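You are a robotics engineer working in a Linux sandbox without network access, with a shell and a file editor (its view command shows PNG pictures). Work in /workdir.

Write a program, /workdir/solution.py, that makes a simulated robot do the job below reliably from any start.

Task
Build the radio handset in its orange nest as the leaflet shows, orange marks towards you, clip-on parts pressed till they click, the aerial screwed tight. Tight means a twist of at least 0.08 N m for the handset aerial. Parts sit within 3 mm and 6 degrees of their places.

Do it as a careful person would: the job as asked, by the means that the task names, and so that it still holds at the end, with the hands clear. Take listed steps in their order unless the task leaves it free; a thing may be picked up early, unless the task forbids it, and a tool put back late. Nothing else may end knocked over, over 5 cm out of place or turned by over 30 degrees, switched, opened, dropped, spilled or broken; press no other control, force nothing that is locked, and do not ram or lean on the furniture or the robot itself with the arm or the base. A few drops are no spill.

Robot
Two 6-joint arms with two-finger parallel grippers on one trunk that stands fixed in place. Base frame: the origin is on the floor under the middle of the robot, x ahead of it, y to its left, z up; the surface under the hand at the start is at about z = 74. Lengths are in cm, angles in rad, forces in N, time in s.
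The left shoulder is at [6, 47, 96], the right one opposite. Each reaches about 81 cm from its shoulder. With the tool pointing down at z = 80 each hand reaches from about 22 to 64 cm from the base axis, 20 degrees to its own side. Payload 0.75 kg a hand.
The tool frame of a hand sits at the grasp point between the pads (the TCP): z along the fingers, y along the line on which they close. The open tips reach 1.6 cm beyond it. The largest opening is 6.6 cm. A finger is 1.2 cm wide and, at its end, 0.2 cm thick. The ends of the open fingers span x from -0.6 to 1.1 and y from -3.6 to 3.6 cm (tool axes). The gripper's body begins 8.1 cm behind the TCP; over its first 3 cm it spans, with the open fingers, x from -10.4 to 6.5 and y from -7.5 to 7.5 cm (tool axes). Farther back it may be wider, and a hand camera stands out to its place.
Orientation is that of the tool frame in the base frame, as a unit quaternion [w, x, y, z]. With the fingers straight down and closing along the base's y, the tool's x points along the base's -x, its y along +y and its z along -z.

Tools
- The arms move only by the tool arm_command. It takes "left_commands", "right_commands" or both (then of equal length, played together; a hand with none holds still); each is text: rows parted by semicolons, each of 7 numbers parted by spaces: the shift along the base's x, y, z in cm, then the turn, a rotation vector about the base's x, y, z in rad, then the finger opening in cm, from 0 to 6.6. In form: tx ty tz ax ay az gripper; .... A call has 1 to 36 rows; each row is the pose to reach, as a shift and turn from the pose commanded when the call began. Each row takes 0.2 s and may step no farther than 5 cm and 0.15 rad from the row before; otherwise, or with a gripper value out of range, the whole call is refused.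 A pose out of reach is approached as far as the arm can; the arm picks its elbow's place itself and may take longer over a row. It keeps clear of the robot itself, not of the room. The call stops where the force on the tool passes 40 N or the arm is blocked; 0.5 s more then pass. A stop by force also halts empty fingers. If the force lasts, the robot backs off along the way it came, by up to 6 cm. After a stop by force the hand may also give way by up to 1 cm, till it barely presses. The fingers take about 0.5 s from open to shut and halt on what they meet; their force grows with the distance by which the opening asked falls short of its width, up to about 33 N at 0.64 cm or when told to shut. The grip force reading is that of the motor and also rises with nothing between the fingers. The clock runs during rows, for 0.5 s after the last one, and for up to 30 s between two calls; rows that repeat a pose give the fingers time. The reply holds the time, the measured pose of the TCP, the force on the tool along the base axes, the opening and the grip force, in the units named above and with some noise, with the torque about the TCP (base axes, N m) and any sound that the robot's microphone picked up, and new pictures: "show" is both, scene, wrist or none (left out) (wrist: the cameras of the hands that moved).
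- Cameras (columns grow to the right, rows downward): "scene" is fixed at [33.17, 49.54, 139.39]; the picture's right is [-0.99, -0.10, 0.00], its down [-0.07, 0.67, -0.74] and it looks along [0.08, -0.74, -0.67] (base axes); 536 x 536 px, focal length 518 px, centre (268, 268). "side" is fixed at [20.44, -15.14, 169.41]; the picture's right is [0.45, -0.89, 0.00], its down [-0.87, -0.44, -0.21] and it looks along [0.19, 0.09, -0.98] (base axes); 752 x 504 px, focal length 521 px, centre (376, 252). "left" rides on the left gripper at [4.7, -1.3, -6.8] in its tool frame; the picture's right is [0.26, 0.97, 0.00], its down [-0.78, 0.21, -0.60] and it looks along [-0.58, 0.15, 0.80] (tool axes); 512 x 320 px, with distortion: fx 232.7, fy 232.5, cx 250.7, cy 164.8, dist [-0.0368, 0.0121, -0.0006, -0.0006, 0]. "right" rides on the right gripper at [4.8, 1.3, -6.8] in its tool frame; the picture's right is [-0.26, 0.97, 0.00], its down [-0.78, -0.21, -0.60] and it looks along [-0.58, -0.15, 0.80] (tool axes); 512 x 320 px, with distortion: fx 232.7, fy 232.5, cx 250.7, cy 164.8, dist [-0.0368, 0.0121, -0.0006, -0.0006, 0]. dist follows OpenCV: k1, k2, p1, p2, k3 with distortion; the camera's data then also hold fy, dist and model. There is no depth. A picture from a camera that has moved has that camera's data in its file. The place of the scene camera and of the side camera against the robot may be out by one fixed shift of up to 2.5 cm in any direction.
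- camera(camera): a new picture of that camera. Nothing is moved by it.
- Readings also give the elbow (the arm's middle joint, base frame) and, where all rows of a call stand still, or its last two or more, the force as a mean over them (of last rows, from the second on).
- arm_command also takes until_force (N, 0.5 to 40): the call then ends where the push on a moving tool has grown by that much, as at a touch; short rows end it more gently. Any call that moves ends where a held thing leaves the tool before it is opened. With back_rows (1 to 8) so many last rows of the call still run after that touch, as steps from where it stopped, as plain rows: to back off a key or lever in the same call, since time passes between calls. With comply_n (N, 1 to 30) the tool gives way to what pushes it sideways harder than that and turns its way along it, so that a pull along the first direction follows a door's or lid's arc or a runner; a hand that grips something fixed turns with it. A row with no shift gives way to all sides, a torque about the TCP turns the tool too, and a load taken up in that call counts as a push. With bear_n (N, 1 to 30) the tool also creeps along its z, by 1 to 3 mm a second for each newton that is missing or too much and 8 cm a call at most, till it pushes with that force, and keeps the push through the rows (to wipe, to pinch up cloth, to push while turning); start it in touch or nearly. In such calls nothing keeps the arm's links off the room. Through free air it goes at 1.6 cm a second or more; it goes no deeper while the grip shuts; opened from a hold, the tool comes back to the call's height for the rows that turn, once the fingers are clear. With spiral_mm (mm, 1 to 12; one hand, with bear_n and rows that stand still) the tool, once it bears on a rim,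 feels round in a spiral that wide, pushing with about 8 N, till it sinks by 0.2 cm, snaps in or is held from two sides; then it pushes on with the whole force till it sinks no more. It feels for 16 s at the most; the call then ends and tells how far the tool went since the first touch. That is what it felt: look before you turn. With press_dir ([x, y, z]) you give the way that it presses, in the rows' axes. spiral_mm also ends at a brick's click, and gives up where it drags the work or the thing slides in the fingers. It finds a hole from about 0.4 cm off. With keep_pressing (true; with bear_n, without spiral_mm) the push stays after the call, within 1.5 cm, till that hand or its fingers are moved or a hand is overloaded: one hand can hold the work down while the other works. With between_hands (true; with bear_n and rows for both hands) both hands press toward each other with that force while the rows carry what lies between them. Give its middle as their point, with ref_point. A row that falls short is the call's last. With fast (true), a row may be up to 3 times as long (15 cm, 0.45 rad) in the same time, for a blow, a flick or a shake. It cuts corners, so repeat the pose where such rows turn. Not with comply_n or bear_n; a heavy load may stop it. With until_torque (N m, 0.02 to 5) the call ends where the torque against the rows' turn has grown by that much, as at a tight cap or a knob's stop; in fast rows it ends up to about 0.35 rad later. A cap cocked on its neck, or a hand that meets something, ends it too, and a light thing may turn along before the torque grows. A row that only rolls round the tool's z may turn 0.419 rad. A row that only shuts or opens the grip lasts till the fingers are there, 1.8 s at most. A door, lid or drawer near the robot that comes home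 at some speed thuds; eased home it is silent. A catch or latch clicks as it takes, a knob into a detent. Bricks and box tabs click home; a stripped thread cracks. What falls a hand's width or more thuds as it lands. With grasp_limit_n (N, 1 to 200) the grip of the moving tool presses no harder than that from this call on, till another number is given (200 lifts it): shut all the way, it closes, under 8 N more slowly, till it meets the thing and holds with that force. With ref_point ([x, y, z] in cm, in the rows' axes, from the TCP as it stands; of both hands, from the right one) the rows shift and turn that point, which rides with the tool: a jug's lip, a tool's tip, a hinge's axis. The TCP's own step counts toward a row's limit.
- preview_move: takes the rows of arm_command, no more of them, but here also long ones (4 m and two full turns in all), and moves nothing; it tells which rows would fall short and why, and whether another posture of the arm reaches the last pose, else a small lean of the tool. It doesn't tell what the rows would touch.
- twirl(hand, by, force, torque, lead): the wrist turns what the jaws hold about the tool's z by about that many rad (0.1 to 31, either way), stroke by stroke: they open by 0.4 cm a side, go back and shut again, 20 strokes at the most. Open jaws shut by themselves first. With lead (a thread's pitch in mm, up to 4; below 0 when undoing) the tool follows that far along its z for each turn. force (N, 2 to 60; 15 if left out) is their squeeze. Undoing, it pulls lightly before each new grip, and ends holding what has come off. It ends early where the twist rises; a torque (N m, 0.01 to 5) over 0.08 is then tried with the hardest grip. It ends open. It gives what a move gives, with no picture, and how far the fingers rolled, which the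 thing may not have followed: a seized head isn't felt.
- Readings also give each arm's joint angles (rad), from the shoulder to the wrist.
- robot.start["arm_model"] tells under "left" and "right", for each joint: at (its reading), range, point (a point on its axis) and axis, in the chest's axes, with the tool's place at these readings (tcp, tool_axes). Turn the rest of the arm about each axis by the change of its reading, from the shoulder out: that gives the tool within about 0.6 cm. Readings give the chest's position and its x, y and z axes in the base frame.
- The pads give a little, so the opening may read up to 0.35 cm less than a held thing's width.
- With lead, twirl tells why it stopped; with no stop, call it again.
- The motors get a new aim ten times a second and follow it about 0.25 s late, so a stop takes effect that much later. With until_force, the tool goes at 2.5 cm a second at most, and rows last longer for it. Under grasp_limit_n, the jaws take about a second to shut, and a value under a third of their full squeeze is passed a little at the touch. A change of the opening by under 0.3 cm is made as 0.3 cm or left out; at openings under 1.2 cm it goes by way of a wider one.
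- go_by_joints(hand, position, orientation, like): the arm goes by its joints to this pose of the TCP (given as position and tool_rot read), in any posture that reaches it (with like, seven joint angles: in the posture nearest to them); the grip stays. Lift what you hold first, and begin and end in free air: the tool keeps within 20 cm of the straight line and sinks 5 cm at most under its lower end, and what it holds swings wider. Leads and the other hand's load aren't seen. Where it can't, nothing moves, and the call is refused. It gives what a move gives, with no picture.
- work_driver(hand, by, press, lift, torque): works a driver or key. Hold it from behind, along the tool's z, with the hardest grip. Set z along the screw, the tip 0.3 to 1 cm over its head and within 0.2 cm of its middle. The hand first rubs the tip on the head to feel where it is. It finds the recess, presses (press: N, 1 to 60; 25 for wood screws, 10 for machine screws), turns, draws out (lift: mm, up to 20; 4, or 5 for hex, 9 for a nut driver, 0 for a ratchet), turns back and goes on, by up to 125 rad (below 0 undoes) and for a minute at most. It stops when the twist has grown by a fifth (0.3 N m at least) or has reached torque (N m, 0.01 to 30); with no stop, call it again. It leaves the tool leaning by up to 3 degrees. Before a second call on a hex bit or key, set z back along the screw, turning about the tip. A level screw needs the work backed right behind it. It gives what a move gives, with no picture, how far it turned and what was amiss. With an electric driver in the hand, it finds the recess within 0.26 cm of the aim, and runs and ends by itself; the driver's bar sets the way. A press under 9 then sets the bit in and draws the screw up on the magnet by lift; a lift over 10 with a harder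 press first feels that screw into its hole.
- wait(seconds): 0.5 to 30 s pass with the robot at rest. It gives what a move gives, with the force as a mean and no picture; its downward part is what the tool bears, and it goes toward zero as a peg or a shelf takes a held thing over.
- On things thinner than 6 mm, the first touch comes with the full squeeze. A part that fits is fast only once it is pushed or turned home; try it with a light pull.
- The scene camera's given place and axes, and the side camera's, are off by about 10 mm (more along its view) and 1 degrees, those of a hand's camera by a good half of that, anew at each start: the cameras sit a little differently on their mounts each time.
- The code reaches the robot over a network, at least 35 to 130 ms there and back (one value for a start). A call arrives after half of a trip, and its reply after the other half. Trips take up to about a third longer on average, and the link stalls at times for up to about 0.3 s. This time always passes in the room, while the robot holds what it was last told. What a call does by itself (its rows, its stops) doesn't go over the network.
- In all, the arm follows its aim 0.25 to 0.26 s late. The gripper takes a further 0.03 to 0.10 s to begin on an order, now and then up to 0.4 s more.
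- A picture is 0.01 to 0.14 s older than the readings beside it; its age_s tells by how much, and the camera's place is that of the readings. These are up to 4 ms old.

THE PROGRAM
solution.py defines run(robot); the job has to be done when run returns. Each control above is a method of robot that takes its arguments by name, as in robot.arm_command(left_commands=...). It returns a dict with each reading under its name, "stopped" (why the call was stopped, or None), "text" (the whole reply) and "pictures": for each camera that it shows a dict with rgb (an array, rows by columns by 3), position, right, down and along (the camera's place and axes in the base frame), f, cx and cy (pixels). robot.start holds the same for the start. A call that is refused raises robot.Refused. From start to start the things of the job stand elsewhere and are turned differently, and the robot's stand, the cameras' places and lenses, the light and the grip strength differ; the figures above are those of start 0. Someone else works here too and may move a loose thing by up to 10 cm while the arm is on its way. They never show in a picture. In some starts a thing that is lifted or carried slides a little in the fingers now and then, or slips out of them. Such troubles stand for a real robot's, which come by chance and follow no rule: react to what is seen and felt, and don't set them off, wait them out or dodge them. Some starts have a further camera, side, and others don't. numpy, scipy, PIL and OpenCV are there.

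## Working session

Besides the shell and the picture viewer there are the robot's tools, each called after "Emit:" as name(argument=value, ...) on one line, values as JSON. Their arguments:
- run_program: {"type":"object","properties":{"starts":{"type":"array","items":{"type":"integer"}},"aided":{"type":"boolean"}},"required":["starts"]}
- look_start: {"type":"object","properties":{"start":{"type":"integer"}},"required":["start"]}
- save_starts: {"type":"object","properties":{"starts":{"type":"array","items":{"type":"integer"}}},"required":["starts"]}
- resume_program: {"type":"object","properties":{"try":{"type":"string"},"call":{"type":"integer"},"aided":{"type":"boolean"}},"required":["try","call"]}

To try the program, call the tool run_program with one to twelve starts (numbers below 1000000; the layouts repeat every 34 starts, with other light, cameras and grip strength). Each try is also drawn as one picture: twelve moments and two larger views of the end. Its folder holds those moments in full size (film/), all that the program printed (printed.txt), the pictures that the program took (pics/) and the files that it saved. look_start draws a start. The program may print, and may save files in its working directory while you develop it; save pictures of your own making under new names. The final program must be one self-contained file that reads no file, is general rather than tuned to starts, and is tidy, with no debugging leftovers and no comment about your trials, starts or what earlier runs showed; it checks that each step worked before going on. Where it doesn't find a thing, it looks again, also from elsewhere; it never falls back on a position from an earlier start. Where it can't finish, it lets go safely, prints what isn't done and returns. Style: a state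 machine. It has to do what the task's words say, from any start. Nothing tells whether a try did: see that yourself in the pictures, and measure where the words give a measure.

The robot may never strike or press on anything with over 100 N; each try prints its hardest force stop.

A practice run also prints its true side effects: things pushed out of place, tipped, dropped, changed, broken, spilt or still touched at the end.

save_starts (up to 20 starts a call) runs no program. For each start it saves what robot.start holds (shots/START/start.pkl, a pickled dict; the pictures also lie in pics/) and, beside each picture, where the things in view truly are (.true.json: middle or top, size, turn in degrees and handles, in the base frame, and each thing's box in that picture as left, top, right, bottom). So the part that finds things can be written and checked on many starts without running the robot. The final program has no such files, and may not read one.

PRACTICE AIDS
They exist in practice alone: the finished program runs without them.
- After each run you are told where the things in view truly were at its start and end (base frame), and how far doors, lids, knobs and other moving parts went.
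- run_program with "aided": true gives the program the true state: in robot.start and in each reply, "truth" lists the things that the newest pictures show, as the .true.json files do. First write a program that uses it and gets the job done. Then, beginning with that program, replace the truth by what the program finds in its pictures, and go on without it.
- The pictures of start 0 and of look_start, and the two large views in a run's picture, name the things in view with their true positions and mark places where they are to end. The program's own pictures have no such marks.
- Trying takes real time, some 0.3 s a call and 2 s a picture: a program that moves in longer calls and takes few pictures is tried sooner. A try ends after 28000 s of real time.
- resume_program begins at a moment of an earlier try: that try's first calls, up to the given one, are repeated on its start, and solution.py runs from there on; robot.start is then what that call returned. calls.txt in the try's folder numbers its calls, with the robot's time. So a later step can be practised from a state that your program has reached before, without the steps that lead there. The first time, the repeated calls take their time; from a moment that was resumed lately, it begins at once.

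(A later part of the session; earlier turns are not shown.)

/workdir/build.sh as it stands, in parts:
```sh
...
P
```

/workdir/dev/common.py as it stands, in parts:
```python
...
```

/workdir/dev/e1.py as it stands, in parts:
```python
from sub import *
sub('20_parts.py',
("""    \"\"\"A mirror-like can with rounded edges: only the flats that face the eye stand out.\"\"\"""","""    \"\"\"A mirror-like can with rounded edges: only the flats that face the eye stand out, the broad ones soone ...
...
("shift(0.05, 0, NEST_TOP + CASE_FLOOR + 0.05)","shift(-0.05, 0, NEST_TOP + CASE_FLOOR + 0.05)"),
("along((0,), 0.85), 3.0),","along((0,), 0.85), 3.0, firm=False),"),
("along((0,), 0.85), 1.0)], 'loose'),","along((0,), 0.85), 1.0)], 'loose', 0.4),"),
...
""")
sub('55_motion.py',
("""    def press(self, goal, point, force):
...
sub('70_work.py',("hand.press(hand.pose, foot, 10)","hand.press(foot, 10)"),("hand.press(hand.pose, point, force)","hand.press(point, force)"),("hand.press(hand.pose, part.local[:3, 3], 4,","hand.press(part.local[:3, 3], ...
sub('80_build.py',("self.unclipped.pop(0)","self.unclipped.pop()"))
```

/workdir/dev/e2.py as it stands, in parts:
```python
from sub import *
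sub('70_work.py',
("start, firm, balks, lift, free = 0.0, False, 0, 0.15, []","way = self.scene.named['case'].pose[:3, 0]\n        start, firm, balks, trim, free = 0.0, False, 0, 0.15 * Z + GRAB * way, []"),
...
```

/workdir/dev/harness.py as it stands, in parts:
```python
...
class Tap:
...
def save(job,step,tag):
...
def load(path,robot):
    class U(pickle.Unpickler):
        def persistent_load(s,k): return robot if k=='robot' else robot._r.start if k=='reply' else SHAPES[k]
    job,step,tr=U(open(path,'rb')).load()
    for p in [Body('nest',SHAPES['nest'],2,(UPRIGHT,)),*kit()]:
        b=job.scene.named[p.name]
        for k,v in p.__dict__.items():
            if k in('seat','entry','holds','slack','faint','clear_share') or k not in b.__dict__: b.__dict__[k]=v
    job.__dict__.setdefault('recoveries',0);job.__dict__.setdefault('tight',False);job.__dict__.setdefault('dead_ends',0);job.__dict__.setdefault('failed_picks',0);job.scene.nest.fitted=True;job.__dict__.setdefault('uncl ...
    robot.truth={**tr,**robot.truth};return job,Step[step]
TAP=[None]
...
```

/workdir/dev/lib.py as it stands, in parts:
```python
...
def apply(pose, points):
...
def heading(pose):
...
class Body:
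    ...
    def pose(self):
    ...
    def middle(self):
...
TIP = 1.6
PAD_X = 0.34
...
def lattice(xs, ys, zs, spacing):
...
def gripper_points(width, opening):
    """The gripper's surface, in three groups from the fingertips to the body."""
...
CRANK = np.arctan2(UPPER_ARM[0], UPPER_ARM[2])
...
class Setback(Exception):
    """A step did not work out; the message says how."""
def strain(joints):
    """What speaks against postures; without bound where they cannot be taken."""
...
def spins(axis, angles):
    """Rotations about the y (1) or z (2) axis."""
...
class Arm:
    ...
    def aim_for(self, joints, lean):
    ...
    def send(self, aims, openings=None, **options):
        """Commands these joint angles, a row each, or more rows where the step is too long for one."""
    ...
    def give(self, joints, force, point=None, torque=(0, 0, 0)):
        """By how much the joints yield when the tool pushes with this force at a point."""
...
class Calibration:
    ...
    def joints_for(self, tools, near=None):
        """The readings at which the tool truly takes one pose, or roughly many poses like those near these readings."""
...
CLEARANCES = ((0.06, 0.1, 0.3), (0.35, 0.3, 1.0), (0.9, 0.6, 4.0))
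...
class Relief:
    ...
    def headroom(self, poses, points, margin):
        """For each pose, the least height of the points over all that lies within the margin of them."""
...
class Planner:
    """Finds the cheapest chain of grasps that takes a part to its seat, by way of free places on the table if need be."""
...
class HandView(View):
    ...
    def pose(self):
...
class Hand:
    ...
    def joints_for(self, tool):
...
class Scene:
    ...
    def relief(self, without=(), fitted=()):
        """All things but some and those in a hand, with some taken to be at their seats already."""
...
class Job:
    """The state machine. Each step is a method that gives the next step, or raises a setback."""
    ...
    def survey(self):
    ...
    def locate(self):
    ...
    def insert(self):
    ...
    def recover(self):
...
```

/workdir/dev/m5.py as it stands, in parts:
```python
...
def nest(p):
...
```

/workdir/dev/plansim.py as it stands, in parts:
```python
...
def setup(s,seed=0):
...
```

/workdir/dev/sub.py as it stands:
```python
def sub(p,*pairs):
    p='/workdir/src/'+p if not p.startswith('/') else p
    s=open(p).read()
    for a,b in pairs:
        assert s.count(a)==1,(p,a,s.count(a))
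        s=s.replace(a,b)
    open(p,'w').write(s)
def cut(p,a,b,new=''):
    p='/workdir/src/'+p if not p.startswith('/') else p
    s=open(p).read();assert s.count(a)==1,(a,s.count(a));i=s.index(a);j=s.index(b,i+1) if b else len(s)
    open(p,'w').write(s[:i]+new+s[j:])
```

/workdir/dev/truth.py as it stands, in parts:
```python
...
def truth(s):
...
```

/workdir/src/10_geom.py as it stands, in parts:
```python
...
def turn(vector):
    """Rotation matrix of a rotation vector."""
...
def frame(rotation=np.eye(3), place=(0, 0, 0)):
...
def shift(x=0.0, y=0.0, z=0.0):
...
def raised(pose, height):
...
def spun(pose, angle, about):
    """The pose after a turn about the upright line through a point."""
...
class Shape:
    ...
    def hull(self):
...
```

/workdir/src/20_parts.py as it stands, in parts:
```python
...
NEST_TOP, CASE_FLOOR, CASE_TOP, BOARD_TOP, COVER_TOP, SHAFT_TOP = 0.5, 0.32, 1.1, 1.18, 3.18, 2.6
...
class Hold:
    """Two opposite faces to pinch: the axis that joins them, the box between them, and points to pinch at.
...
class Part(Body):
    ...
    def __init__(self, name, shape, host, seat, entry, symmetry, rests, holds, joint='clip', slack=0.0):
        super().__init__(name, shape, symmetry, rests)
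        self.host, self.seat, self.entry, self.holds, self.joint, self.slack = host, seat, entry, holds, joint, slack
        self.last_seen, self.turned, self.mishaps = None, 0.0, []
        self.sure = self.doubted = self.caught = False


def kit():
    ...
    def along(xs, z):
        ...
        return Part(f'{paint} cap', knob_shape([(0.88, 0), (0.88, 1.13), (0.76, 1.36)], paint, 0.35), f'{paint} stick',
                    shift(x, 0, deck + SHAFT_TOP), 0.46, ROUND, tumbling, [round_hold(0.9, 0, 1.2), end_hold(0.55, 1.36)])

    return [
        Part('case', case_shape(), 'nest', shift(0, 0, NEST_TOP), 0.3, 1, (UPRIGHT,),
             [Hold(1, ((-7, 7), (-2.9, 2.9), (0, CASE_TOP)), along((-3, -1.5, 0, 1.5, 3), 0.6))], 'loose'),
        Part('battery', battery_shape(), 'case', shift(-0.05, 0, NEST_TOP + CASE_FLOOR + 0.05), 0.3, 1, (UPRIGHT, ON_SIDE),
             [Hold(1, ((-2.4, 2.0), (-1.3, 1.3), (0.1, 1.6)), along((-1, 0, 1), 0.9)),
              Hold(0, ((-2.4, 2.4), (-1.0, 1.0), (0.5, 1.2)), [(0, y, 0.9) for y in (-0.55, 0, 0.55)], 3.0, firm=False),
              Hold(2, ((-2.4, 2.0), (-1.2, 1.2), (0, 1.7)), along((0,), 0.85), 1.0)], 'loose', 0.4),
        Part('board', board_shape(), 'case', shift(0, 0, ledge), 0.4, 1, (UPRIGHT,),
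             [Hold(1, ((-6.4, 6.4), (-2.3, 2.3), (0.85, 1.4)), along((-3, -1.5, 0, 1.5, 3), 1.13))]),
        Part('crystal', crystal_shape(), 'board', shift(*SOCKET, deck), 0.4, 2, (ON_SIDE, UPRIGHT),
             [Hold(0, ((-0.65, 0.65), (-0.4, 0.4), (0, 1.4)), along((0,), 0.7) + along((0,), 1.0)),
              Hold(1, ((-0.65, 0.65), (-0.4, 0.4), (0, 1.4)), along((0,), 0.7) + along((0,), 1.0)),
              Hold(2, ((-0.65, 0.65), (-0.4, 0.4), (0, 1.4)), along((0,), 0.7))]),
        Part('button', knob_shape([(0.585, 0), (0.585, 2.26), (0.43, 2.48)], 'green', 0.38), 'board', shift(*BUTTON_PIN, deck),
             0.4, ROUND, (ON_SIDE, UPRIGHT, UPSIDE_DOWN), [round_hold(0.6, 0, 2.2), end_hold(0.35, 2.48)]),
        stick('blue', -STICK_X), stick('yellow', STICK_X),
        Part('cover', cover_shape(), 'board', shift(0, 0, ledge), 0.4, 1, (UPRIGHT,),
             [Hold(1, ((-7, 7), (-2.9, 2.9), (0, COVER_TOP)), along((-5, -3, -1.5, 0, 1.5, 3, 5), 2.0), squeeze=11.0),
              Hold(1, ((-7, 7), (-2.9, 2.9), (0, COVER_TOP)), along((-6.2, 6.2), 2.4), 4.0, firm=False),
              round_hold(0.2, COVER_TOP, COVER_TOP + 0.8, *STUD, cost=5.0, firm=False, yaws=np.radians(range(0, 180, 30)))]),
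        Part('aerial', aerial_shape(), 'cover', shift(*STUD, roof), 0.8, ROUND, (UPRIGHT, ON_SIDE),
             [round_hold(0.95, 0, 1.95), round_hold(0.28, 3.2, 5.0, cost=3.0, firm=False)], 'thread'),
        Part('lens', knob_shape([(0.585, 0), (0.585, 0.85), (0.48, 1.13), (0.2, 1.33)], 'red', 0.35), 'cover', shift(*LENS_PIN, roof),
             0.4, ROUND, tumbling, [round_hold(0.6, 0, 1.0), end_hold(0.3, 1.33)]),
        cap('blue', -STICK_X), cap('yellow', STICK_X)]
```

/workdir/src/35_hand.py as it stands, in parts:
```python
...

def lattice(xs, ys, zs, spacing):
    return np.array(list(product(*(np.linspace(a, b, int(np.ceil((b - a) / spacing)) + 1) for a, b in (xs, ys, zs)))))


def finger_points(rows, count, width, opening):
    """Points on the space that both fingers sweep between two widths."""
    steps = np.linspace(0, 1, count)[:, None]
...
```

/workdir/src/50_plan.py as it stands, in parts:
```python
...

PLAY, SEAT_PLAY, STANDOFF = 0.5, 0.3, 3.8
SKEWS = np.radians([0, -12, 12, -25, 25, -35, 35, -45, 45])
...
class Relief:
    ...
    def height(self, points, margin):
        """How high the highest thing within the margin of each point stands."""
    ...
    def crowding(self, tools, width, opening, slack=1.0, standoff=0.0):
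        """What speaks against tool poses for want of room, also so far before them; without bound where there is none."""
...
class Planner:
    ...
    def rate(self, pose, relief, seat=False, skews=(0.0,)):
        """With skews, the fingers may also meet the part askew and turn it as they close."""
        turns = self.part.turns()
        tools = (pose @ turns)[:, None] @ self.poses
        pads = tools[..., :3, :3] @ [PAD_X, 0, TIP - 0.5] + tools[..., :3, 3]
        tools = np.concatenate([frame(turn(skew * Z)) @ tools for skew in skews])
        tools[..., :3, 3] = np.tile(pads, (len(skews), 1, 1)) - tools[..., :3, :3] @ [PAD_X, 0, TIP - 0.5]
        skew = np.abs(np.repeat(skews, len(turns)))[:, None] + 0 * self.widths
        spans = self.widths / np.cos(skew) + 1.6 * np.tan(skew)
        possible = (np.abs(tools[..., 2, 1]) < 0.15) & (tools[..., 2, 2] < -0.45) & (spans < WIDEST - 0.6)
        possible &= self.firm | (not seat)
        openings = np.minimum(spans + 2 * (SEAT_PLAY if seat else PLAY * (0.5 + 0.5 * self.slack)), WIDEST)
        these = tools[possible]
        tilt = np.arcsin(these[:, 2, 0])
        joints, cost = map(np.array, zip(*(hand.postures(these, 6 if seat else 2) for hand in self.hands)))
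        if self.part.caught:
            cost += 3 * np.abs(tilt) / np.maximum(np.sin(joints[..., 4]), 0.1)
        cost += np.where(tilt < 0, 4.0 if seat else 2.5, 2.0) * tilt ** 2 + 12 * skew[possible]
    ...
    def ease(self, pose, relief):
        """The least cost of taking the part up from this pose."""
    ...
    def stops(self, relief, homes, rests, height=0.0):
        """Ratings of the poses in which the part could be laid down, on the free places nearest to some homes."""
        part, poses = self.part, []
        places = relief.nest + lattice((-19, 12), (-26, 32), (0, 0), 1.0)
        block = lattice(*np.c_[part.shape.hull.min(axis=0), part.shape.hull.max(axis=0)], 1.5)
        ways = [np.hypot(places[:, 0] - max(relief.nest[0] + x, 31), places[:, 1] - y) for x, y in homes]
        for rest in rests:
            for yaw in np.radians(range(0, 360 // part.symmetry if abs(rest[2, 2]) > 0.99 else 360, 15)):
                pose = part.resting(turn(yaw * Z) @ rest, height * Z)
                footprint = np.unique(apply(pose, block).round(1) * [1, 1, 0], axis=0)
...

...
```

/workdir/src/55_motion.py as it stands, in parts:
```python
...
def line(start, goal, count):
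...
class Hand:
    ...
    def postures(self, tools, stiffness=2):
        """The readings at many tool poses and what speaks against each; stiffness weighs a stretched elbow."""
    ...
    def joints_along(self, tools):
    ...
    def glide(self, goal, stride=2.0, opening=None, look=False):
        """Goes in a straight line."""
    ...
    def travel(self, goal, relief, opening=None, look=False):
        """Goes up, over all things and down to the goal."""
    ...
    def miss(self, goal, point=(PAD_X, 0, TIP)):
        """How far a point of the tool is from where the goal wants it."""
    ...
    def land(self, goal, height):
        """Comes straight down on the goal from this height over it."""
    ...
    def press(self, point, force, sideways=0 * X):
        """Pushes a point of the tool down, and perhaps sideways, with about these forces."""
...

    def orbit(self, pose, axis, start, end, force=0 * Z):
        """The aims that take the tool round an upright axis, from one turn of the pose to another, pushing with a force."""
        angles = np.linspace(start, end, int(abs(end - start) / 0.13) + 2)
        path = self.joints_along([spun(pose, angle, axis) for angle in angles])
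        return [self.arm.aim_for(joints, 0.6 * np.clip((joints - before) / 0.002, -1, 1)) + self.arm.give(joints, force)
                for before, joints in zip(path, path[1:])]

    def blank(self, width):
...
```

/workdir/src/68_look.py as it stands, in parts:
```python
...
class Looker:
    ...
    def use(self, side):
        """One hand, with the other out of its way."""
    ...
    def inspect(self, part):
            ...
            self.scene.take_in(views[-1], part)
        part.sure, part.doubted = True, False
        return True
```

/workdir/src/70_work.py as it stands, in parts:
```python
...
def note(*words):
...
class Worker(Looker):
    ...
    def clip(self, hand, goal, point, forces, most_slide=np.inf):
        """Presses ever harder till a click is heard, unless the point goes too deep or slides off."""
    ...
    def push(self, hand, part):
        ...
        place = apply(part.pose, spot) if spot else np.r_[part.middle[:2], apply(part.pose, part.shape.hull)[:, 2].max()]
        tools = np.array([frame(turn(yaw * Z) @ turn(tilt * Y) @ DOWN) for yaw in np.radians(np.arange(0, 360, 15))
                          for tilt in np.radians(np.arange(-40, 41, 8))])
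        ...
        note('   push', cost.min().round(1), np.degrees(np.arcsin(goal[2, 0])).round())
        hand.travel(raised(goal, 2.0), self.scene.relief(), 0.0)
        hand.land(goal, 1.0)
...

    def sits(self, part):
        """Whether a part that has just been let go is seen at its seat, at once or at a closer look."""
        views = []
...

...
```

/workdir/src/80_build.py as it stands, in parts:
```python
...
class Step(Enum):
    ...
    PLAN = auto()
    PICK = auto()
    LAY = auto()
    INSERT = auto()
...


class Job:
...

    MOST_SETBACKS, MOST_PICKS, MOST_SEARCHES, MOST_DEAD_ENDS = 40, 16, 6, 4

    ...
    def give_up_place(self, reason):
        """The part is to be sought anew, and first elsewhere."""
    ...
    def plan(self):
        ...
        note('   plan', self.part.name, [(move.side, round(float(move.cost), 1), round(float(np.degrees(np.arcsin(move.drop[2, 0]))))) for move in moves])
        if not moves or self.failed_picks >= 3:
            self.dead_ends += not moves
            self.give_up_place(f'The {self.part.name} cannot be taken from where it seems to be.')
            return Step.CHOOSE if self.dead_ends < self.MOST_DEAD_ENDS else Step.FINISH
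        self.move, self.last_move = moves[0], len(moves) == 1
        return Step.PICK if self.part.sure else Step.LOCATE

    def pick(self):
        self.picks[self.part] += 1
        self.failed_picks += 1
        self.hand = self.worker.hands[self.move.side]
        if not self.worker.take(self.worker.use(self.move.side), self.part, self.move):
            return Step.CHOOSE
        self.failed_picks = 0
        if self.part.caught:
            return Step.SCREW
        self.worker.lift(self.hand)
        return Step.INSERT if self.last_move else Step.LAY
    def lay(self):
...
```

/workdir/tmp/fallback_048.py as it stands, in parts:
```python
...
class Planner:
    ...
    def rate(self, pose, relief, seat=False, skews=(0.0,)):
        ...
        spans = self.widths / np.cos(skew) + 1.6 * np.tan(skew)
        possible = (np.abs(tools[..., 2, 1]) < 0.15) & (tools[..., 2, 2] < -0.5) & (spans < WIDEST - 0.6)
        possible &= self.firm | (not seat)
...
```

```bash
cd /workdir/dev; export OPENBLAS_NUM_THREADS=1; cat > q3.py <<'P'
from plansim import *
s=int(sys.argv[1]);name=sys.argv[2];w=setup(s,1);sc=w.scene;p=sc.named[name]
for q in sc.parts[:sc.parts.index(p)]: q.local=q.seat.copy();q.fitted=True
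pl=Planner(p,list(w.hands.values()),0.3);rel=sc.relief(without=[p])
tools=p.pose@pl.poses;ok=(np.abs(tools[:,2,1])<.15)&(tools[:,2,2]<-.3)
for h in pl.hands:
    q=h.calibration.joints_for(tools,h.arm.joints);c=strain(q)
    for k in np.flatnonzero(ok&(q[:,2]>CRANK+0.05)):
        g=pl.grasps[k]
        R=[rel.headroom(tools[k][None],pp,m[0]*.3)[0] for pp,m in zip(gripper_points(round(g.width,1),round(min(g.width+.8,6.6),1)),CLEARANCES)]
        print(h.side,g.width,apply(g.pose,[PAD_X,0,TIP]).round(1),round(np.degrees(np.arcsin(tools[k][2,0]))),q[k].round(2),c[k].round(1),np.round(R,1))
P
OFF=0.8,0,0.3 python3 q3.py 3 cover | awk 'NR%3==1' | head -40
```

```text
left 5.8 [-5.2  0.   2.1] -68 [ 0.38  1.33  0.67  1.39  0.91 -1.82] inf [ 1.6 -0.6 -0.8]
left 5.8 [-4.6  0.   1.8] -68 [ 0.39  1.36  0.61  1.37  0.91 -1.79] inf [ 1.4 -1.1 -1. ]
left 5.8 [-3.  0.  2.] -68 [ 0.41  1.44  0.44  1.31  0.91 -1.67] inf [ 1.5 -1.4 -0.9]
left 5.8 [-5.2  0.   2.1] -60 [ 0.4   1.31  0.62  1.18  0.89 -1.63] inf [ 1.7 -0.3  0.5]
left 5.8 [-4.6  0.   1.8] -60 [ 0.4   1.34  0.57  1.16  0.9  -1.6 ] inf [ 1.3 -0.6  0.1]
left 5.8 [-3.  0.  2.] -60 [ 0.43  1.45  0.34  1.08  0.93 -1.45] inf [ 1.6 -0.6  0.4]
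left 5.8 [-5.  0.  2.] -53 [ 0.42  1.33  0.49  0.94  0.93 -1.4 ] inf [1.6 0.3 1.6]
left 5.8 [-4.4  0.   1.5] -53 [ 0.43  1.4   0.38  0.91  0.96 -1.34] inf [ 1.1 -0.5  1.1]
left 5.8 [-5.  0.  2.] 52 [0.42 1.32 0.53 0.96 0.92 1.71] inf [ 1.6  0.3 -0.6]
left 5.8 [-4.4  0.   1.5] 52 [0.42 1.38 0.43 0.93 0.94 1.76] inf [ 1.1 -0.5 -1.1]
left 5.8 [-4.8  0.   1.9] 60 [0.4  1.33 0.61 1.18 0.89 1.51] inf [ 1.5 -0.8 -2.8]
left 5.8 [-3.2  0.   2.1] 60 [0.42 1.42 0.42 1.11 0.91 1.63] inf [ 1.7 -1.4 -2.6]
left 5.8 [-5.2  0.   2.1] 68 [0.37 1.34 0.67 1.4  0.91 1.31] inf [ 1.6 -1.4 -4.7]
left 5.8 [-4.6  0.   1.8] 68 [0.38 1.37 0.61 1.38 0.91 1.34] inf [ 1.4 -1.9 -4.9]
left 5.8 [-3.  0.  2.] 68 [0.4  1.45 0.45 1.32 0.91 1.45] inf [ 1.5 -2.5 -4.8]
left 5.8 [-2.3  0.   1.7] 68 [0.42 1.55 0.25 1.25 0.93 1.58] inf [ 1.2 -3.1 -5.1]
left 5.8 [-6.   0.   2.3] -68 [ 0.37  1.3   0.73  1.41  0.92 -1.86] inf [ 1.9 -0.2 -0.5]
left 5.8 [-6.4  0.   2.5] -60 [ 0.38  1.25  0.72  1.21  0.89 -1.69] inf [2.1 0.6 0.9]
left 5.8 [-5.8  0.   2.2] -60 [ 0.39  1.28  0.68  1.2   0.89 -1.67] inf [1.7 0.1 0.5]
left 5.8 [-6.2  0.   2.4] -53 [ 0.4   1.26  0.62  0.98  0.91 -1.47] inf [2.  1.2 2. ]
left 5.8 [-5.6  0.   1.9] -53 [ 0.41  1.3   0.56  0.96  0.92 -1.44] inf [1.5 0.4 1.5]
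left 5.8 [-6.1  0.   2.3] -45 [ 0.43  1.33  0.42  0.75  1.01 -1.23] inf [1.9 1.3 3.1]
left 5.8 [-6.3  0.   2.5] 45 [0.42 1.28 0.52 0.77 0.98 1.85] inf [2.2 1.7 1.8]
left 5.8 [-5.9  0.   2.1] 45 [0.43 1.32 0.46 0.76 0.99 1.88] inf [1.7 1.3 1.3]
left 5.8 [-6.2  0.   2.4] 52 [0.4  1.26 0.65 1.   0.9  1.64] inf [ 2.   1.2 -0.2]
left 5.8 [-5.6  0.   1.9] 52 [0.41 1.3  0.59 0.98 0.91 1.67] inf [ 1.5  0.4 -0.7]
left 5.8 [-6.   0.   2.3] 60 [0.38 1.27 0.71 1.21 0.89 1.44] inf [ 1.9  0.1 -2.4]
left 5.8 [-6.4  0.   2.5] 68 [0.36 1.29 0.76 1.42 0.92 1.25] inf [ 2.  -0.8 -4.3]
left 5.8 [-5.8  0.   2.2] 68 [0.36 1.32 0.71 1.41 0.92 1.28] inf [ 1.8 -1.3 -4.5]
left 0.3999999999999999 [0.1 1.6 3.6] -53 [ 0.74  1.3   0.5  -0.64  0.55  0.82] inf [3.2 4.3 0.6]
```

```bash
cd /workdir/dev; export OPENBLAS_NUM_THREADS=1; cat > e3.py <<'P'
from sub import *
sub('50_plan.py',('(tools[..., 2, 2] < -0.45) & (spans','(tools[..., 2, 2] < -0.5) & (spans'))
sub('20_parts.py',('''              Hold(1, ((-7, 7), (-2.9, 2.9), (0, COVER_TOP)), along((-6.2, 6.2), 2.4), 4.0, firm=False),
''',''),
('''[(0, y, 0.9) for y in (-0.55, 0, 0.55)], 3.0, firm=False),''','''along((0,), 0.85), 3.0, firm=False),'''),
('''        self.last_seen, self.turned, self.mishaps = None, 0.0, []
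''','''        self.last_seen, self.merit, self.turned, self.mishaps = None, 0.0, 0.0, []
'''))
sub('68_look.py',('''        part.sure, part.doubted = True, False
''','''        part.sure, part.doubted, part.merit = True, False, sighting.merit
'''))
sub('55_motion.py',('''    def orbit(self, pose, axis, start, end, force=0 * Z):
        """The aims that take the tool round an upright axis, from one turn of the pose to another, pushing with a force."""
        angles = np.linspace(start, end, int(abs(end - start) / 0.13) + 2)
        path = self.joints_along([spun(pose, angle, axis) for angle in angles])
        return [self.arm.aim_for(joints, 0.6 * np.clip((joints - before) / 0.002, -1, 1)) + self.arm.give(joints, force)
                for before, joints in zip(path, path[1:])]
''','''    def aims_through(self, tools, force):
        """The aims that take the tool through these poses while it pushes with a force."""
        path = self.joints_along(tools)
        return [self.arm.aim_for(joints, 0.6 * np.clip((joints - before) / 0.002, -1, 1)) + self.arm.give(joints, force)
                for before, joints in zip(path, path[1:])]

    def orbit(self, pose, axis, start, end, force=0 * Z):
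        """The aims that take the tool round an upright axis, from one turn of the pose to another."""
        angles = np.linspace(start, end, int(abs(end - start) / 0.13) + 2)
        return self.aims_through([spun(pose, angle, axis) for angle in angles], force)

    def touching(self, places, relief):
        """The best pose for the shut fingers to touch the first place from above and go on to the others: its cost, it, and the point that touches."""
        tools = np.array([frame(turn(yaw * Z) @ turn(tilt * Y) @ DOWN) for yaw in np.radians(np.arange(0, 360, 15))
                          for tilt in np.radians(np.arange(-48, 49, 8))])
        tips = np.outer(-0.45 * np.sign(tools[:, 2, 0]), X) + [PAD_X, 0, TIP]
        cost = 3 * tools[:, 2, 0] ** 2
        for place in places[::-1]:
            tools[:, :3, 3] = place - np.einsum('nij,nj->ni', tools[:, :3, :3], tips)
            joints, strains = self.postures(tools, 6)
            cost += (strains + relief.crowding(tools, 0, 0, 1.3)) / len(places)
        best = (cost + 0.3 * np.abs(joints - self.arm.joints).max(axis=1)).argmin()
        return cost[best], tools[best], tips[best]
'''))
cut('70_work.py','''        tools = np.array([frame(turn(yaw * Z) @ turn(tilt * Y) @ DOWN)''','''        hand.travel(raised(goal, 2.0), self.scene.relief(), 0.0)''',
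'''        cost, goal, tip = hand.touching([place], self.scene.relief(without=[part]))
        if np.isinf(cost):
            raise Setback(f'there is no room to press on the {part.name}')
        note('   push', cost.round(1), np.degrees(np.arcsin(goal[2, 0])).round())
''')
sub('70_work.py',('''    def sits(self, part):
''','''    def drag(self, part):
        """Draws a part that cannot be gripped where it lies a little way over the table, with the shut fingers on its top."""
        around, planner = self.scene.relief(without=[part]), Planner(part, list(self.hands.values()), 0.3)
        block, lengthwise, choices = apply(part.pose, part.shape.block(0.7)), part.pose[:3, 0] * [1, 1, 0], []
        for way in spins(2, np.radians(range(0, 360, 30))) @ X:
            place = part.middle + 0.17 * np.ptp(part.shape.hull[:, 0]) * (lengthwise @ way) * lengthwise
            place[2] = self.scene.relief().height(place, 0.3)
            tipping = (place[2] - self.scene.level) / ((block - place) @ way).max()
            if around.height(block + np.outer((1, 2, DRAG), way)[:, None], 0.3).max() < block[:, 2].min() + 0.2:
                worth = min(planner.ease(shift(*DRAG * way) @ part.pose, around), 30) + 4 * way[0] + 20 * max(0, tipping - 0.7)
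                for side, hand in self.hands.items():
                    cost, goal, tip = hand.touching([place, place + DRAG * way], around)
                    choices.append((worth + cost, side, goal, tip, way))
        cost, side, goal, tip, way = min(choices, key=lambda choice: choice[0], default=[np.inf] * 5)
        if np.isinf(cost):
            raise Setback(f'the {part.name} cannot be drawn from where it lies')
        note('   drag', round(cost, 1), side, way.round(2), np.degrees(np.arcsin(goal[2, 0])).round())
        hand, part.sure = self.use(side), False
        hand.travel(raised(goal, 2.0), self.scene.relief(), 0.0)
        hand.land(raised(goal, -0.1), 1.0)
        hand.press(tip, 6)
        note('   landed', hand.miss(goal, tip).round(2), hand.arm.force)
        hand.arm.send(hand.aims_through(line(hand.pose, shift(*DRAG * way) @ hand.pose, 12), 3 * way - 7 * Z))
        note('   dragged', hand.miss(goal, tip).round(2), hand.arm.force)
        self.scene.lay(part, shift(*hand.miss(goal, tip)[:2]) @ part.pose, 0.7, 0.15)
        hand.glide(raised(hand.pose, 3.0))

    def sits(self, part):
'''))
sub('50_plan.py',('''PLAY, SEAT_PLAY, STANDOFF = 0.5, 0.3, 3.8''','''PLAY, SEAT_PLAY, STANDOFF, DRAG = 0.5, 0.3, 3.8, 3.5'''),
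('''        block = lattice(*np.c_[part.shape.hull.min(axis=0), part.shape.hull.max(axis=0)], 1.5)
''','''        block = part.shape.block(1.5)
'''))
sub('80_build.py',('''    PICK = auto()
''','''    DRAG = auto()
    PICK = auto()
'''),
('''        if not moves or self.failed_picks >= 3:
            self.dead_ends += not moves
            self.give_up_place(f'The {self.part.name} cannot be taken from where it seems to be.')
            return Step.CHOOSE if self.dead_ends < self.MOST_DEAD_ENDS else Step.FINISH
        self.move, self.last_move = moves[0], len(moves) == 1
        return Step.PICK if self.part.sure else Step.LOCATE
''','''        self.dead_ends += not moves
        if self.dead_ends >= self.MOST_DEAD_ENDS:
            return Step.FINISH
        if (not moves or self.failed_picks >= 3) and self.part.merit < 0.58:
            self.give_up_place(f'The {self.part.name} cannot be taken from where it seems to be.')
            return Step.CHOOSE
        if not moves:
            return Step.DRAG
        self.move, self.last_move = moves[0], len(moves) == 1
        return Step.PICK if self.part.sure else Step.LOCATE

    def drag(self):
        self.part.merit = 0.0
        self.worker.drag(self.part)
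        return Step.CHOOSE
'''),('40, 16, 6, 4','40, 16, 6, 7'))
P
python3 e3.py; cd ..; sed -n '/^class Shape/,$p' src/10_geom.py
```

```text
class Shape:
    """A rigid thing as convex solids, which hide, and as points on edges, which are matched."""

    SPACING = 0.16

    def __init__(self):
        self.solids, self.corners, self.rows, self.dots = [], [], [], []

    def edge(self, a, b, one, other, paint, crease=1.0):
        """An edge between faces with the normals one and other; crease 0 shows only as an outline."""
        a, b = np.asarray(a, float), np.asarray(b, float)
        count = max(1, int(round(np.linalg.norm(b - a) / self.SPACING)))
        for k in (np.arange(count) + 0.5) / count:
            self.rows.append(np.r_[a + k * (b - a), unit(b - a), one, other, crease, PAINTS.index(paint)])

    def solid(self, corners):
        corners = np.asarray(corners, float)
        self.corners.append(corners)
        self.solids.append(np.unique(ConvexHull(corners).equations.round(6), axis=0))
        return self

    def box(self, xs, ys, zs, paint, crease=1.0, hollow=False):
        """A solid box, or the edges of a hollow that is open at the top."""
        spans = np.array([sorted(xs), sorted(ys), sorted(zs)], float)
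        faces = np.array([(1, -1), (1, -1), (1, 1)] if hollow else [(-1, 1)] * 3)
        if not hollow:
            self.solid(list(product(*spans)))
        for along, i, j in product(range(3), (0, 1), (0, 1)) if paint else ():
            first, second = (along + 1) % 3, (along + 2) % 3
            a, b, one, other = np.zeros((4, 3))
            a[along], b[along] = spans[along]
            a[first] = b[first] = spans[first, i]
            a[second] = b[second] = spans[second, j]
            one[first], other[second] = faces[first, i], faces[second, j]
            self.edge(a, b, one, other, paint, crease)
        return self

    def outline(self, xs, ys, zs, paint):
        """The edges of a box that hides nothing."""
        self.box(xs, ys, zs, paint)
        del self.solids[-1], self.corners[-1]
        return self

    def lathe(self, x, y, profile, paint, crease=1.0):
        """A convex turned solid about an upright axis; the profile lists (radius, height) from below."""
        profile = np.array(profile, float)
        sides = 32 if profile[:, 0].max() > 0.45 else 16
        around = np.arange(sides + 1) * 2 * np.pi / sides
        spoke = np.c_[np.cos(around), np.sin(around), 0 * around]
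        middle = unit(spoke[:-1] + spoke[1:])
        base = np.array([x, y, 0.0])
        self.solid([base + r * s + z * Z for r, z in profile for s in spoke[:-1:sides // 16]])
        slopes = [(0, -1), *unit(np.diff(profile, axis=0)[:, ::-1] * [1, -1]), (0, 1)]
        for k, (r, z) in enumerate(profile):
            below, above = slopes[k], slopes[k + 1]
            for s in range(sides):
                normal = above[0] * middle[s] + above[1] * Z
                self.rows.append(np.r_[base + r * middle[s] + z * Z, np.cross(Z, middle[s]),
                                       below[0] * middle[s] + below[1] * Z, normal, crease, PAINTS.index(paint)])
                if k + 1 < len(profile):
                    self.edge(base + r * spoke[s] + z * Z, base + profile[k + 1, 0] * spoke[s] + profile[k + 1, 1] * Z,
                              above[0] * middle[s - 1] + above[1] * Z, normal, paint, 0.0)
        return self

    def patch(self, outline, normal, paint, facing=0.15):
        """A flat mark or the mouth of a hole, which shows while it faces the eye at least so much."""
        outline = np.asarray(outline, float)
        for a, b in zip(outline, np.roll(outline, -1, axis=0)):
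            outward = unit(np.cross(b - a, normal))
            self.edge(a, b, normal, outward * np.sign(outward @ (a - outline.mean(axis=0))), paint, -facing)
        return self

    def disc(self, x, y, z, radius, paint, normal=Z):
        around = np.linspace(0, 2 * np.pi, max(12, int(32 * radius)), endpoint=False)
        radius /= np.cos(np.pi / len(around))
        return self.patch(np.c_[x + radius * np.cos(around), y + radius * np.sin(around), z + 0 * around], normal, paint)

    def dot(self, paint, normal, *points):
        """Places on the surface that have this paint."""
        self.dots += [np.r_[point, normal, PAINTS.index(paint)] for point in points]
        return self

    def rim(self, x, y, half_x, half_y, thickness, zs, paint, crease=1.0):
        """Four walls round an opening of these half sizes."""
        for k in (-1, 1):
            self.box((x + k * half_x, x + k * (half_x + thickness)),
                     (y - half_y - thickness, y + half_y + thickness), zs, paint, crease)
            self.box((x - half_x, x + half_x), (y + k * half_y, y + k * (half_y + thickness)), zs, paint, crease)
        return self

    def add(self, other, pose=np.eye(4)):
        rows = np.array(other.rows).reshape(-1, 14)
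        rows[:, :12] = (rows[:, :12].reshape(-1, 3) @ pose[:3, :3].T).reshape(-1, 12)
        rows[:, :3] += pose[:3, 3]
        self.rows = [*self.rows, *rows]
        self.corners += [apply(pose, c) for c in other.corners]
        self.solids += [planes @ inverse(pose) for planes in other.solids]
        return self

    @cached_property
    def table(self):
        return np.array(self.rows).reshape(-1, 14)

    @cached_property
    def hull(self):
        corners = np.vstack(self.corners)
        return corners[ConvexHull(corners).vertices]

    @cached_property
    def centre(self):
        return (self.hull.min(axis=0) + self.hull.max(axis=0)) / 2

    def holds(self, points, grow=0.0):
        """Which of the points lie inside the solids, grown by so much."""
        inside = np.zeros(points.shape[:-1], bool)
        for corners, planes in zip(self.corners, self.solids):
            near = ((points > corners.min(axis=0) - grow) & (points < corners.max(axis=0) + grow)).all(axis=-1)
            inside[near] |= (points[near] @ planes[:, :3].T + planes[:, 3] < grow).all(axis=1)
        return inside

    def hides(self, eye, points, grow=-0.012):
        """Which of the points the solids, grown by so much, hide from the eye."""
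        if not self.solids:
            return np.zeros(len(points), bool)
        planes = np.vstack(self.solids).astype(np.float32)
        starts = np.cumsum([0] + [len(s) for s in self.solids[:-1]])
        height = (planes[:, :3] @ eye + planes[:, 3] - grow).astype(np.float32)[:, None]
        rate = planes[:, :3] @ (points - eye).T.astype(np.float32)
        crossing = -height / np.where(np.abs(rate) < 1e-9, np.float32(1e-9), rate)
        enter = np.maximum.reduceat(np.where(rate <= -1e-9, crossing, np.float32(0)), starts)
        leave = np.minimum.reduceat(np.where(rate > -1e-9, crossing, np.float32(1)), starts)
        return (enter < leave).any(axis=0)
```

```bash
cd /workdir/dev; export OPENBLAS_NUM_THREADS=1; cat > e3.py <<'P'
from sub import *
sub('10_geom.py',('''    def holds(self, points, grow=0.0):
''','''    def block(self, spacing):
        """Points throughout the box that bounds the shape."""
        return lattice(*np.c_[self.hull.min(axis=0), self.hull.max(axis=0)], spacing)

    def holds(self, points, grow=0.0):
'''),('''class Shape:
''','''def lattice(xs, ys, zs, spacing):
    return np.array(list(product(*(np.linspace(a, b, int(np.ceil((b - a) / spacing)) + 1) for a, b in (xs, ys, zs)))))


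class Shape:
'''))
sub('35_hand.py',('''def lattice(xs, ys, zs, spacing):
    return np.array(list(product(*(np.linspace(a, b, int(np.ceil((b - a) / spacing)) + 1) for a, b in (xs, ys, zs)))))


''',''))
sub('/workdir/dev/harness.py',("[h.arm.__dict__.setdefault('popped',False) for h in job.worker.hands.values()]","[(h.arm.__dict__.setdefault('popped',False),h.__dict__.setdefault('load_shares',[])) for h in job.worker.hands.values()]"))
P
python3 e3.py; cd ..; ./build.sh dev; cd dev; cat > q3.py <<'P'
from plansim import *
s=int(sys.argv[1]);name=sys.argv[2];w=setup(s,1);sc=w.scene;p=sc.named[name]
for q in sc.parts[:sc.parts.index(p)]: q.local=q.seat.copy();q.fitted=True
class E(Exception): pass
def use(side): raise E
w.use=use;t=time.time()
try: w.drag(p)
except E: print(time.time()-t)
P
OFF=0.8,0,0.3 python3 q3.py 3 cover;OFF=1.8,0,0.3 python3 q3.py 3 cover; OFF=1.3,0,0.3 python3 q3.py 10 battery
cat > ../solution.py <<'P'
import sys; sys.path.insert(0,'/workdir/dev')
from harness import *
def run(robot):
    robot=Tap(robot);job=Job(robot);TAP[0]=robot;pickle.dump(robot.start,open('start.pkl','wb'))
    job.survey()
    for name in ('cover','battery','board','blue stick'):
        job.part=p=job.scene.named[name]
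        try:
            job.locate();a=robot.truth[name];note('DRAG',name,a['centre'],a['yaw'],a['tilt']);job.drag();job.locate();a=robot.truth[name];note('AFTER',name,a['centre'],a['yaw'],a['tilt'],p.known and p.middle)
        except Setback as e: note('SETBACK',e);job.recover()
P
```

```text
   drag 15.8 left [0. 1. 0.] -48.0
4.036836385726929
Traceback (most recent call last):
  File "/workdir/dev/q3.py", line 7, in <module>
    try: w.drag(p)
         ~~~~~~^^^
  File "/workdir/dev/lib.py", line 2394, in drag
    raise Setback(f'the {part.name} cannot be drawn from where it lies')
lib.Setback: the cover cannot be drawn from where it lies
Traceback (most recent call last):
  File "/workdir/dev/q3.py", line 7, in <module>
    try: w.drag(p)
         ~~~~~~^^^
  File "/workdir/dev/lib.py", line 2394, in drag
    raise Setback(f'the {part.name} cannot be drawn from where it lies')
lib.Setback: the battery cannot be drawn from where it lies
```

```bash
cd /workdir/dev; export OPENBLAS_NUM_THREADS=1; OFF=1.3,0,0.3 python3 q3.py 3 cover 2>&1 | tail -2;  OFF=0.6,0,0.3 python3 q3.py 10 battery 2>&1 | tail -2; python3 - <<'P'
from plansim import *
w=setup(10,1)
for q in w.scene.parts: print(q.name,q.middle.round(1),round(np.degrees(heading(q.pose))))
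print(w.scene.nest.middle)
st=w.hands['left'].robot.start
print([j['range'] for j in st['arm_model']['left']['joints']] if 'joints' in st['arm_model']['left'] else st['arm_model']['left'])
P
```

```text
    raise Setback(f'the {part.name} cannot be drawn from where it lies')
lib.Setback: the cover cannot be drawn from where it lies
    raise Setback(f'the {part.name} cannot be drawn from where it lies')
lib.Setback: the battery cannot be drawn from where it lies
case [59.8 24.8 74.7] 105
battery [64.1 -3.5 74.8] 112
board [40.6 23.  74.8] -6
crystal [ 38.1 -21.6  74.4] 50
button [62.6  3.8 74.6] -175
blue stick [ 41.6 -28.   75.3] 40
yellow stick [ 45.5 -20.8  75.3] -97
cover [ 55.  -21.5  76. ] 85
aerial [ 61.2 -14.1  78.4] -92
lens [36.6  6.2 74.7] -150
blue cap [59.4 -2.7 74.7] -156
yellow cap [ 41.5 -10.3  74.7] 7
[51.846 -2.995 74.385]
{'at': [0.88855, 0.20438, 0.0, 1.4022, 0.0, 1.55718, 0.88593], 'range': [[-3.05433, 3.05433], [-1.81514, 1.22173], [0.0, 0.0], [0.03491, 3.10669], [-3.05433, 3.05433], [-1.8326, 2.19911], [-3.05433, 3.05433]], 'point': [[6.0, 47.0, -4.8], [6.0, 47.0, 0.0], [6.0, 47.0, 0.0], [13.52, 37.75, 28.17], [26.12, 22.24, 27.45], [32.42, 14.48, 27.09], [32.27, 14.66, 16.62]], 'axis': [[0.0, 0.0, -1.0], [0.7762, 0.6305, 0.0], [0.0, 0.0, 0.0], [0.7762, 0.6305, 0.0], [-0.6301, 0.7757, 0.0358], [0.7762, 0.6305, 0.0], [0.014, -0.0172, 0.9998]], 'slides': [False, False, False, False, False, False, False], 'tcp': [32.15, 14.82, 7.12], 'tool_axes': [[-0.9999, 0.0017, 0.0133], [0.0019, 0.9999, 0.0172], [-0.0132, 0.0172, -0.9998]]}
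```

Emit:
run_program(starts=[37], aided=true)

```text
start 37: the program ran to its end; ended at 212 s after 51 calls; force stops 0; side effects: none; picture: runs/050_start37/film.png
truly, at the start (base frame, cm): handset case middle [39.7, 2.6, 74.8], turned 30.0 degrees; nine-volt battery middle [42.4, 14.7, 74.8], turned -24.0 degrees; circuit board middle [56.5, 25.3, 74.8], turned 177.0 degrees; radio crystal middle [39.9, -12.0, 74.4], turned 89.0 degrees; green power button middle [44.5, 32.0, 74.6], turned 8.0 degrees; blue stick unit middle [46.0, -6.8, 75.3], turned 28.0 degrees; yellow stick unit middle [44.6, -12.9, 75.3], turned -149.0 degrees; handset cover middle [63.8, 1.1, 76.0], turned -79.0 degrees; handset aerial middle [55.8, -12.3, 78.5], turned -81.0 degrees; red lamp lens middle [49.3, 19.3, 74.7], turned -117.0 degrees; blue thumb cap middle [34.9, -11.9, 74.7], turned -19.0 degrees; yellow thumb cap middle [44.3, -18.9, 74.7], turned -111.0 degrees
truly, at the end (base frame, cm): handset case middle [39.7, 2.6, 74.8], turned 30.0 degrees; nine-volt battery middle [39.4, 13.1, 74.8], turned -24.0 degrees; circuit board middle [53.0, 25.6, 74.8], turned 178.0 degrees; radio crystal middle [39.9, -12.0, 74.4], turned 89.0 degrees; green power button middle [44.5, 32.0, 74.6], turned 8.0 degrees; blue stick unit middle [42.8, -7.1, 75.3], turned 28.0 degrees; yellow stick unit middle [44.6, -12.9, 75.3], turned -149.0 degrees; handset cover middle [63.8, 1.1, 76.0], turned -79.0 degrees; handset aerial middle [55.8, -12.3, 78.5], turned -81.0 degrees; red lamp lens middle [49.3, 19.3, 74.7], turned -117.0 degrees; blue thumb cap middle [34.9, -11.9, 74.7], turned -19.0 degrees; yellow thumb cap middle [44.3, -18.9, 74.7], turned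 -111.0 degrees; new white gear middle [45.2, 45.5, 75.1], turned -90.0 degrees; gearbox case middle [52.2, 62.0, 77.6], turned -90.0 degrees; handset leaflet middle [81.3, 12.1, 87.3], turned -95.0 degrees
```

```bash
cd /workdir; grep -v "\[v\|see " runs/050_start37/notes.txt | tail -32 | cut -c1-200
```

```text
   find yellow cap 0.86 0.32 [ 44.2 -19.2  74.8]
   find button 0.82 0.24 [44.6 31.6 74.7]
   find lens 0.83 0.32 [49.5 18.9 74.8]
   find crystal 0.64 0.6 [ 39.9 -12.4  74.4]
   inspect cover 0.83 0.86 0.41 [ 0.03 -0.01  0.   -0.17 -0.01 -0.15]
DRAG cover [63.8, 1.1, 76.0] -79.0 0
   drag 5.8 left [-0.87  0.5   0.  ] 48.0
   landed [0.21 0.12 0.04] [11.3 -6.8  3.8]
   dragged [-3.28  1.45  0.02] [ 8.1 -5.5  4.7]
   inspect cover 0.93 0.9 0.39 [-0.   -0.   -0.    2.04  2.96 -0.01]
AFTER cover [63.8, 1.1, 76.0] -79.0 0 [63.753  0.725 76.343]
   inspect battery 0.82 0.83 0.26 [-0.02  0.01  0.   -0.08 -0.02  0.01]
DRAG battery [42.4, 14.7, 74.8] -24.0 0
   drag -1.8 left [-0.87 -0.5   0.  ] 0.0
   landed [-0.03  0.15  0.02] [ 1.5 -1.4  5.3]
   dragged [-3.03 -1.52 -0.01] [ 7.4 -4.3  3.9]
   inspect battery 0.82 0.83 0.26 [-0.02  0.01  0.01  0.   -0.09  0.02]
AFTER battery [39.4, 13.1, 74.8] -24.0 0 [39.369 12.742 75.217]
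   inspect board 0.85 0.81 0.62 [ 0.01  0.   -0.01 -0.01  0.01  0.01]
DRAG board [56.5, 25.3, 74.8] 177.0 0
   drag -3.3 left [-1.  0.  0.] 0.0
   landed [ 0.01 -0.03 -0.04] [-0.3  0.3  6.3]
   dragged [-3.36  0.24 -0.08] [ 9.8 -3.   4. ]
   inspect board 0.79 0.7 0.5 [ 0.02  0.01  0.02  0.24 -0.04  0.03]
AFTER board [53.0, 25.6, 74.8] 178.0 0 [52.868 25.215 75.193]
   inspect blue stick 0.75 0.77 0.62 [ 0.01  0.02  0.01 -0.07 -0.27 -0.01]
DRAG blue stick [46.0, -6.8, 75.3] 28.0 90
   drag 9.3 right [-1.  0.  0.] -8.0
   landed [0.09 0.07 0.11] [-0.1 -0.2  4.8]
   dragged [-3.22 -0.13  0.09] [8.9 5.  4.1]
   inspect blue stick 0.8 0.8 0.76 [ 0.01  0.    0.   -0.09 -0.19 -0.13]
AFTER blue stick [42.8, -7.1, 75.3] 28.0 90 [42.494 -7.488 75.593]
```

```bash
cd /workdir/dev; cat > e3.py <<'P'
from sub import *
sub('70_work.py',('''        hand.land(raised(goal, -0.1), 1.0)
        hand.press(tip, 6)
''','''        hand.land(raised(goal, -0.2), 1.0)
        hand.press(tip, 12)
'''),('3 * way - 7 * Z','5 * way - 12 * Z'))
P
python3 e3.py; cd ..; ./build.sh dev; cat > solution.py <<'P'
import sys; sys.path.insert(0,'/workdir/dev')
from harness import *
def run(robot):
    robot=Tap(robot);job=Job(robot);TAP[0]=robot;pickle.dump(robot.start,open('start.pkl','wb'))
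    job.survey()
    for name in ('cover','cover','cover'):
        job.part=p=job.scene.named[name]
        try:
            job.locate();save(job,Step.DRAG,robot.n);a=robot.truth[name];note('DRAG',name,a['centre'],a['yaw'],a['tilt']);job.drag();job.locate();a=robot.truth[name];note('AFTER',name,a['centre'],a['yaw'],a['tilt'],p.known and p.middle)
        except Setback as e: note('SETBACK',e);job.recover()
P
awk '/^# 2[2-9] /,/^# 30 /' runs/050_start37/replies.txt | grep "^#\|left_position\|left_wrist\|left_mean\|left_joint" | cut -c1-120 | head -50
```

```text
# 22 arm_command {'show': 'wrist'} 
left_position: [59.56, 2.7, 86.82]
left_wrist_force: [2.8, -1.7, 2.9]
left_joint angles: [0.785, 0.993, 0.0, 0.763, -0.478, 0.801, -2.381]
# 23 arm_command {} 
left_position: [61.68, 2.77, 85.63]
left_wrist_force: [-14.3, 9.6, 0.9]
left_joint angles: [0.607, 1.04, 0.0, 0.717, 0.358, 0.71, 1.497]
# 24 arm_command {} 
left_position: [62.57, 3.07, 80.01]
left_wrist_force: [-10.9, 5.7, 4.1]
left_joint angles: [0.571, 1.145, 0.0, 0.74, 0.616, 0.59, 2.19]
# 25 arm_command {} 
left_position: [62.61, 3.1, 78.08]
left_wrist_force: [-12.5, 6.7, 5.5]
left_joint angles: [0.571, 1.182, 0.0, 0.731, 0.642, 0.56, 2.159]
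# 26 arm_command {} 
left_position: [62.64, 3.16, 78.01]
left_wrist_force: [11.3, -6.8, 3.8]
left_joint angles: [0.571, 1.178, 0.0, 0.744, 0.653, 0.546, 2.15]
# 27 arm_command {} 
left_position: [59.08, 4.44, 78.04]
left_wrist_force: [8.1, -5.5, 4.7]
left_joint angles: [0.581, 1.018, 0.0, 1.077, 0.883, 0.428, 1.888]
# 28 arm_command {} 
left_position: [59.08, 4.46, 80.99]
left_wrist_force: [10.8, -6.8, -7.1]
left_joint angles: [0.581, 0.958, 0.0, 1.089, 0.81, 0.459, 1.97]
# 29 arm_command {'show': 'wrist'} 
left_position: [58.92, 6.64, 86.76]
left_wrist_force: [-0.5, 0.1, -5.8]
left_joint angles: [0.56, 0.857, 0.0, 1.014, 0.483, 0.71, 2.377]
# 30 arm_command {'show': 'wrist'} 
```

Emit:
run_program(starts=[37], aided=true)

```text
start 37: the program ran to its end; ended at 221 s after 45 calls; force stops 0; side effects: none; picture: runs/051_start37/film.png
truly, at the start (base frame, cm): handset case middle [39.7, 2.6, 74.8], turned 30.0 degrees; nine-volt battery middle [42.4, 14.7, 74.8], turned -24.0 degrees; circuit board middle [56.5, 25.3, 74.8], turned 177.0 degrees; radio crystal middle [39.9, -12.0, 74.4], turned 89.0 degrees; green power button middle [44.5, 32.0, 74.6], turned 8.0 degrees; blue stick unit middle [46.0, -6.8, 75.3], turned 28.0 degrees; yellow stick unit middle [44.6, -12.9, 75.3], turned -149.0 degrees; handset cover middle [63.8, 1.1, 76.0], turned -79.0 degrees; handset aerial middle [55.8, -12.3, 78.5], turned -81.0 degrees; red lamp lens middle [49.3, 19.3, 74.7], turned -117.0 degrees; blue thumb cap middle [34.9, -11.9, 74.7], turned -19.0 degrees; yellow thumb cap middle [44.3, -18.9, 74.7], turned -111.0 degrees
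truly, at the end (base frame, cm): handset case middle [39.7, 2.6, 74.8], turned 30.0 degrees; nine-volt battery middle [42.4, 14.7, 74.8], turned -24.0 degrees; circuit board middle [56.5, 25.3, 74.8], turned 177.0 degrees; radio crystal middle [39.9, -12.0, 74.4], turned 89.0 degrees; green power button middle [44.5, 32.0, 74.6], turned 8.0 degrees; blue stick unit middle [46.0, -6.8, 75.3], turned 28.0 degrees; yellow stick unit middle [44.6, -12.9, 75.3], turned -149.0 degrees; handset cover middle [66.4, 1.3, 76.0], turned -96.0 degrees; handset aerial middle [55.8, -12.3, 78.5], turned -81.0 degrees; red lamp lens middle [49.3, 19.3, 74.7], turned -117.0 degrees; blue thumb cap middle [34.9, -11.9, 74.7], turned -19.0 degrees; yellow thumb cap middle [44.3, -18.9, 74.7], turned -111.0 degrees; handset leaflet middle [81.3, 12.1, 87.3], turned -95.0 degrees; green cell middle [48.5, -56.2, 76.1], turned -50.0 degrees; green cell middle [54.7, -56.2, 76.1], turned 30.0 degrees; green cell middle [54.7, -62.0, 76.1], turned -10.0 degrees
```

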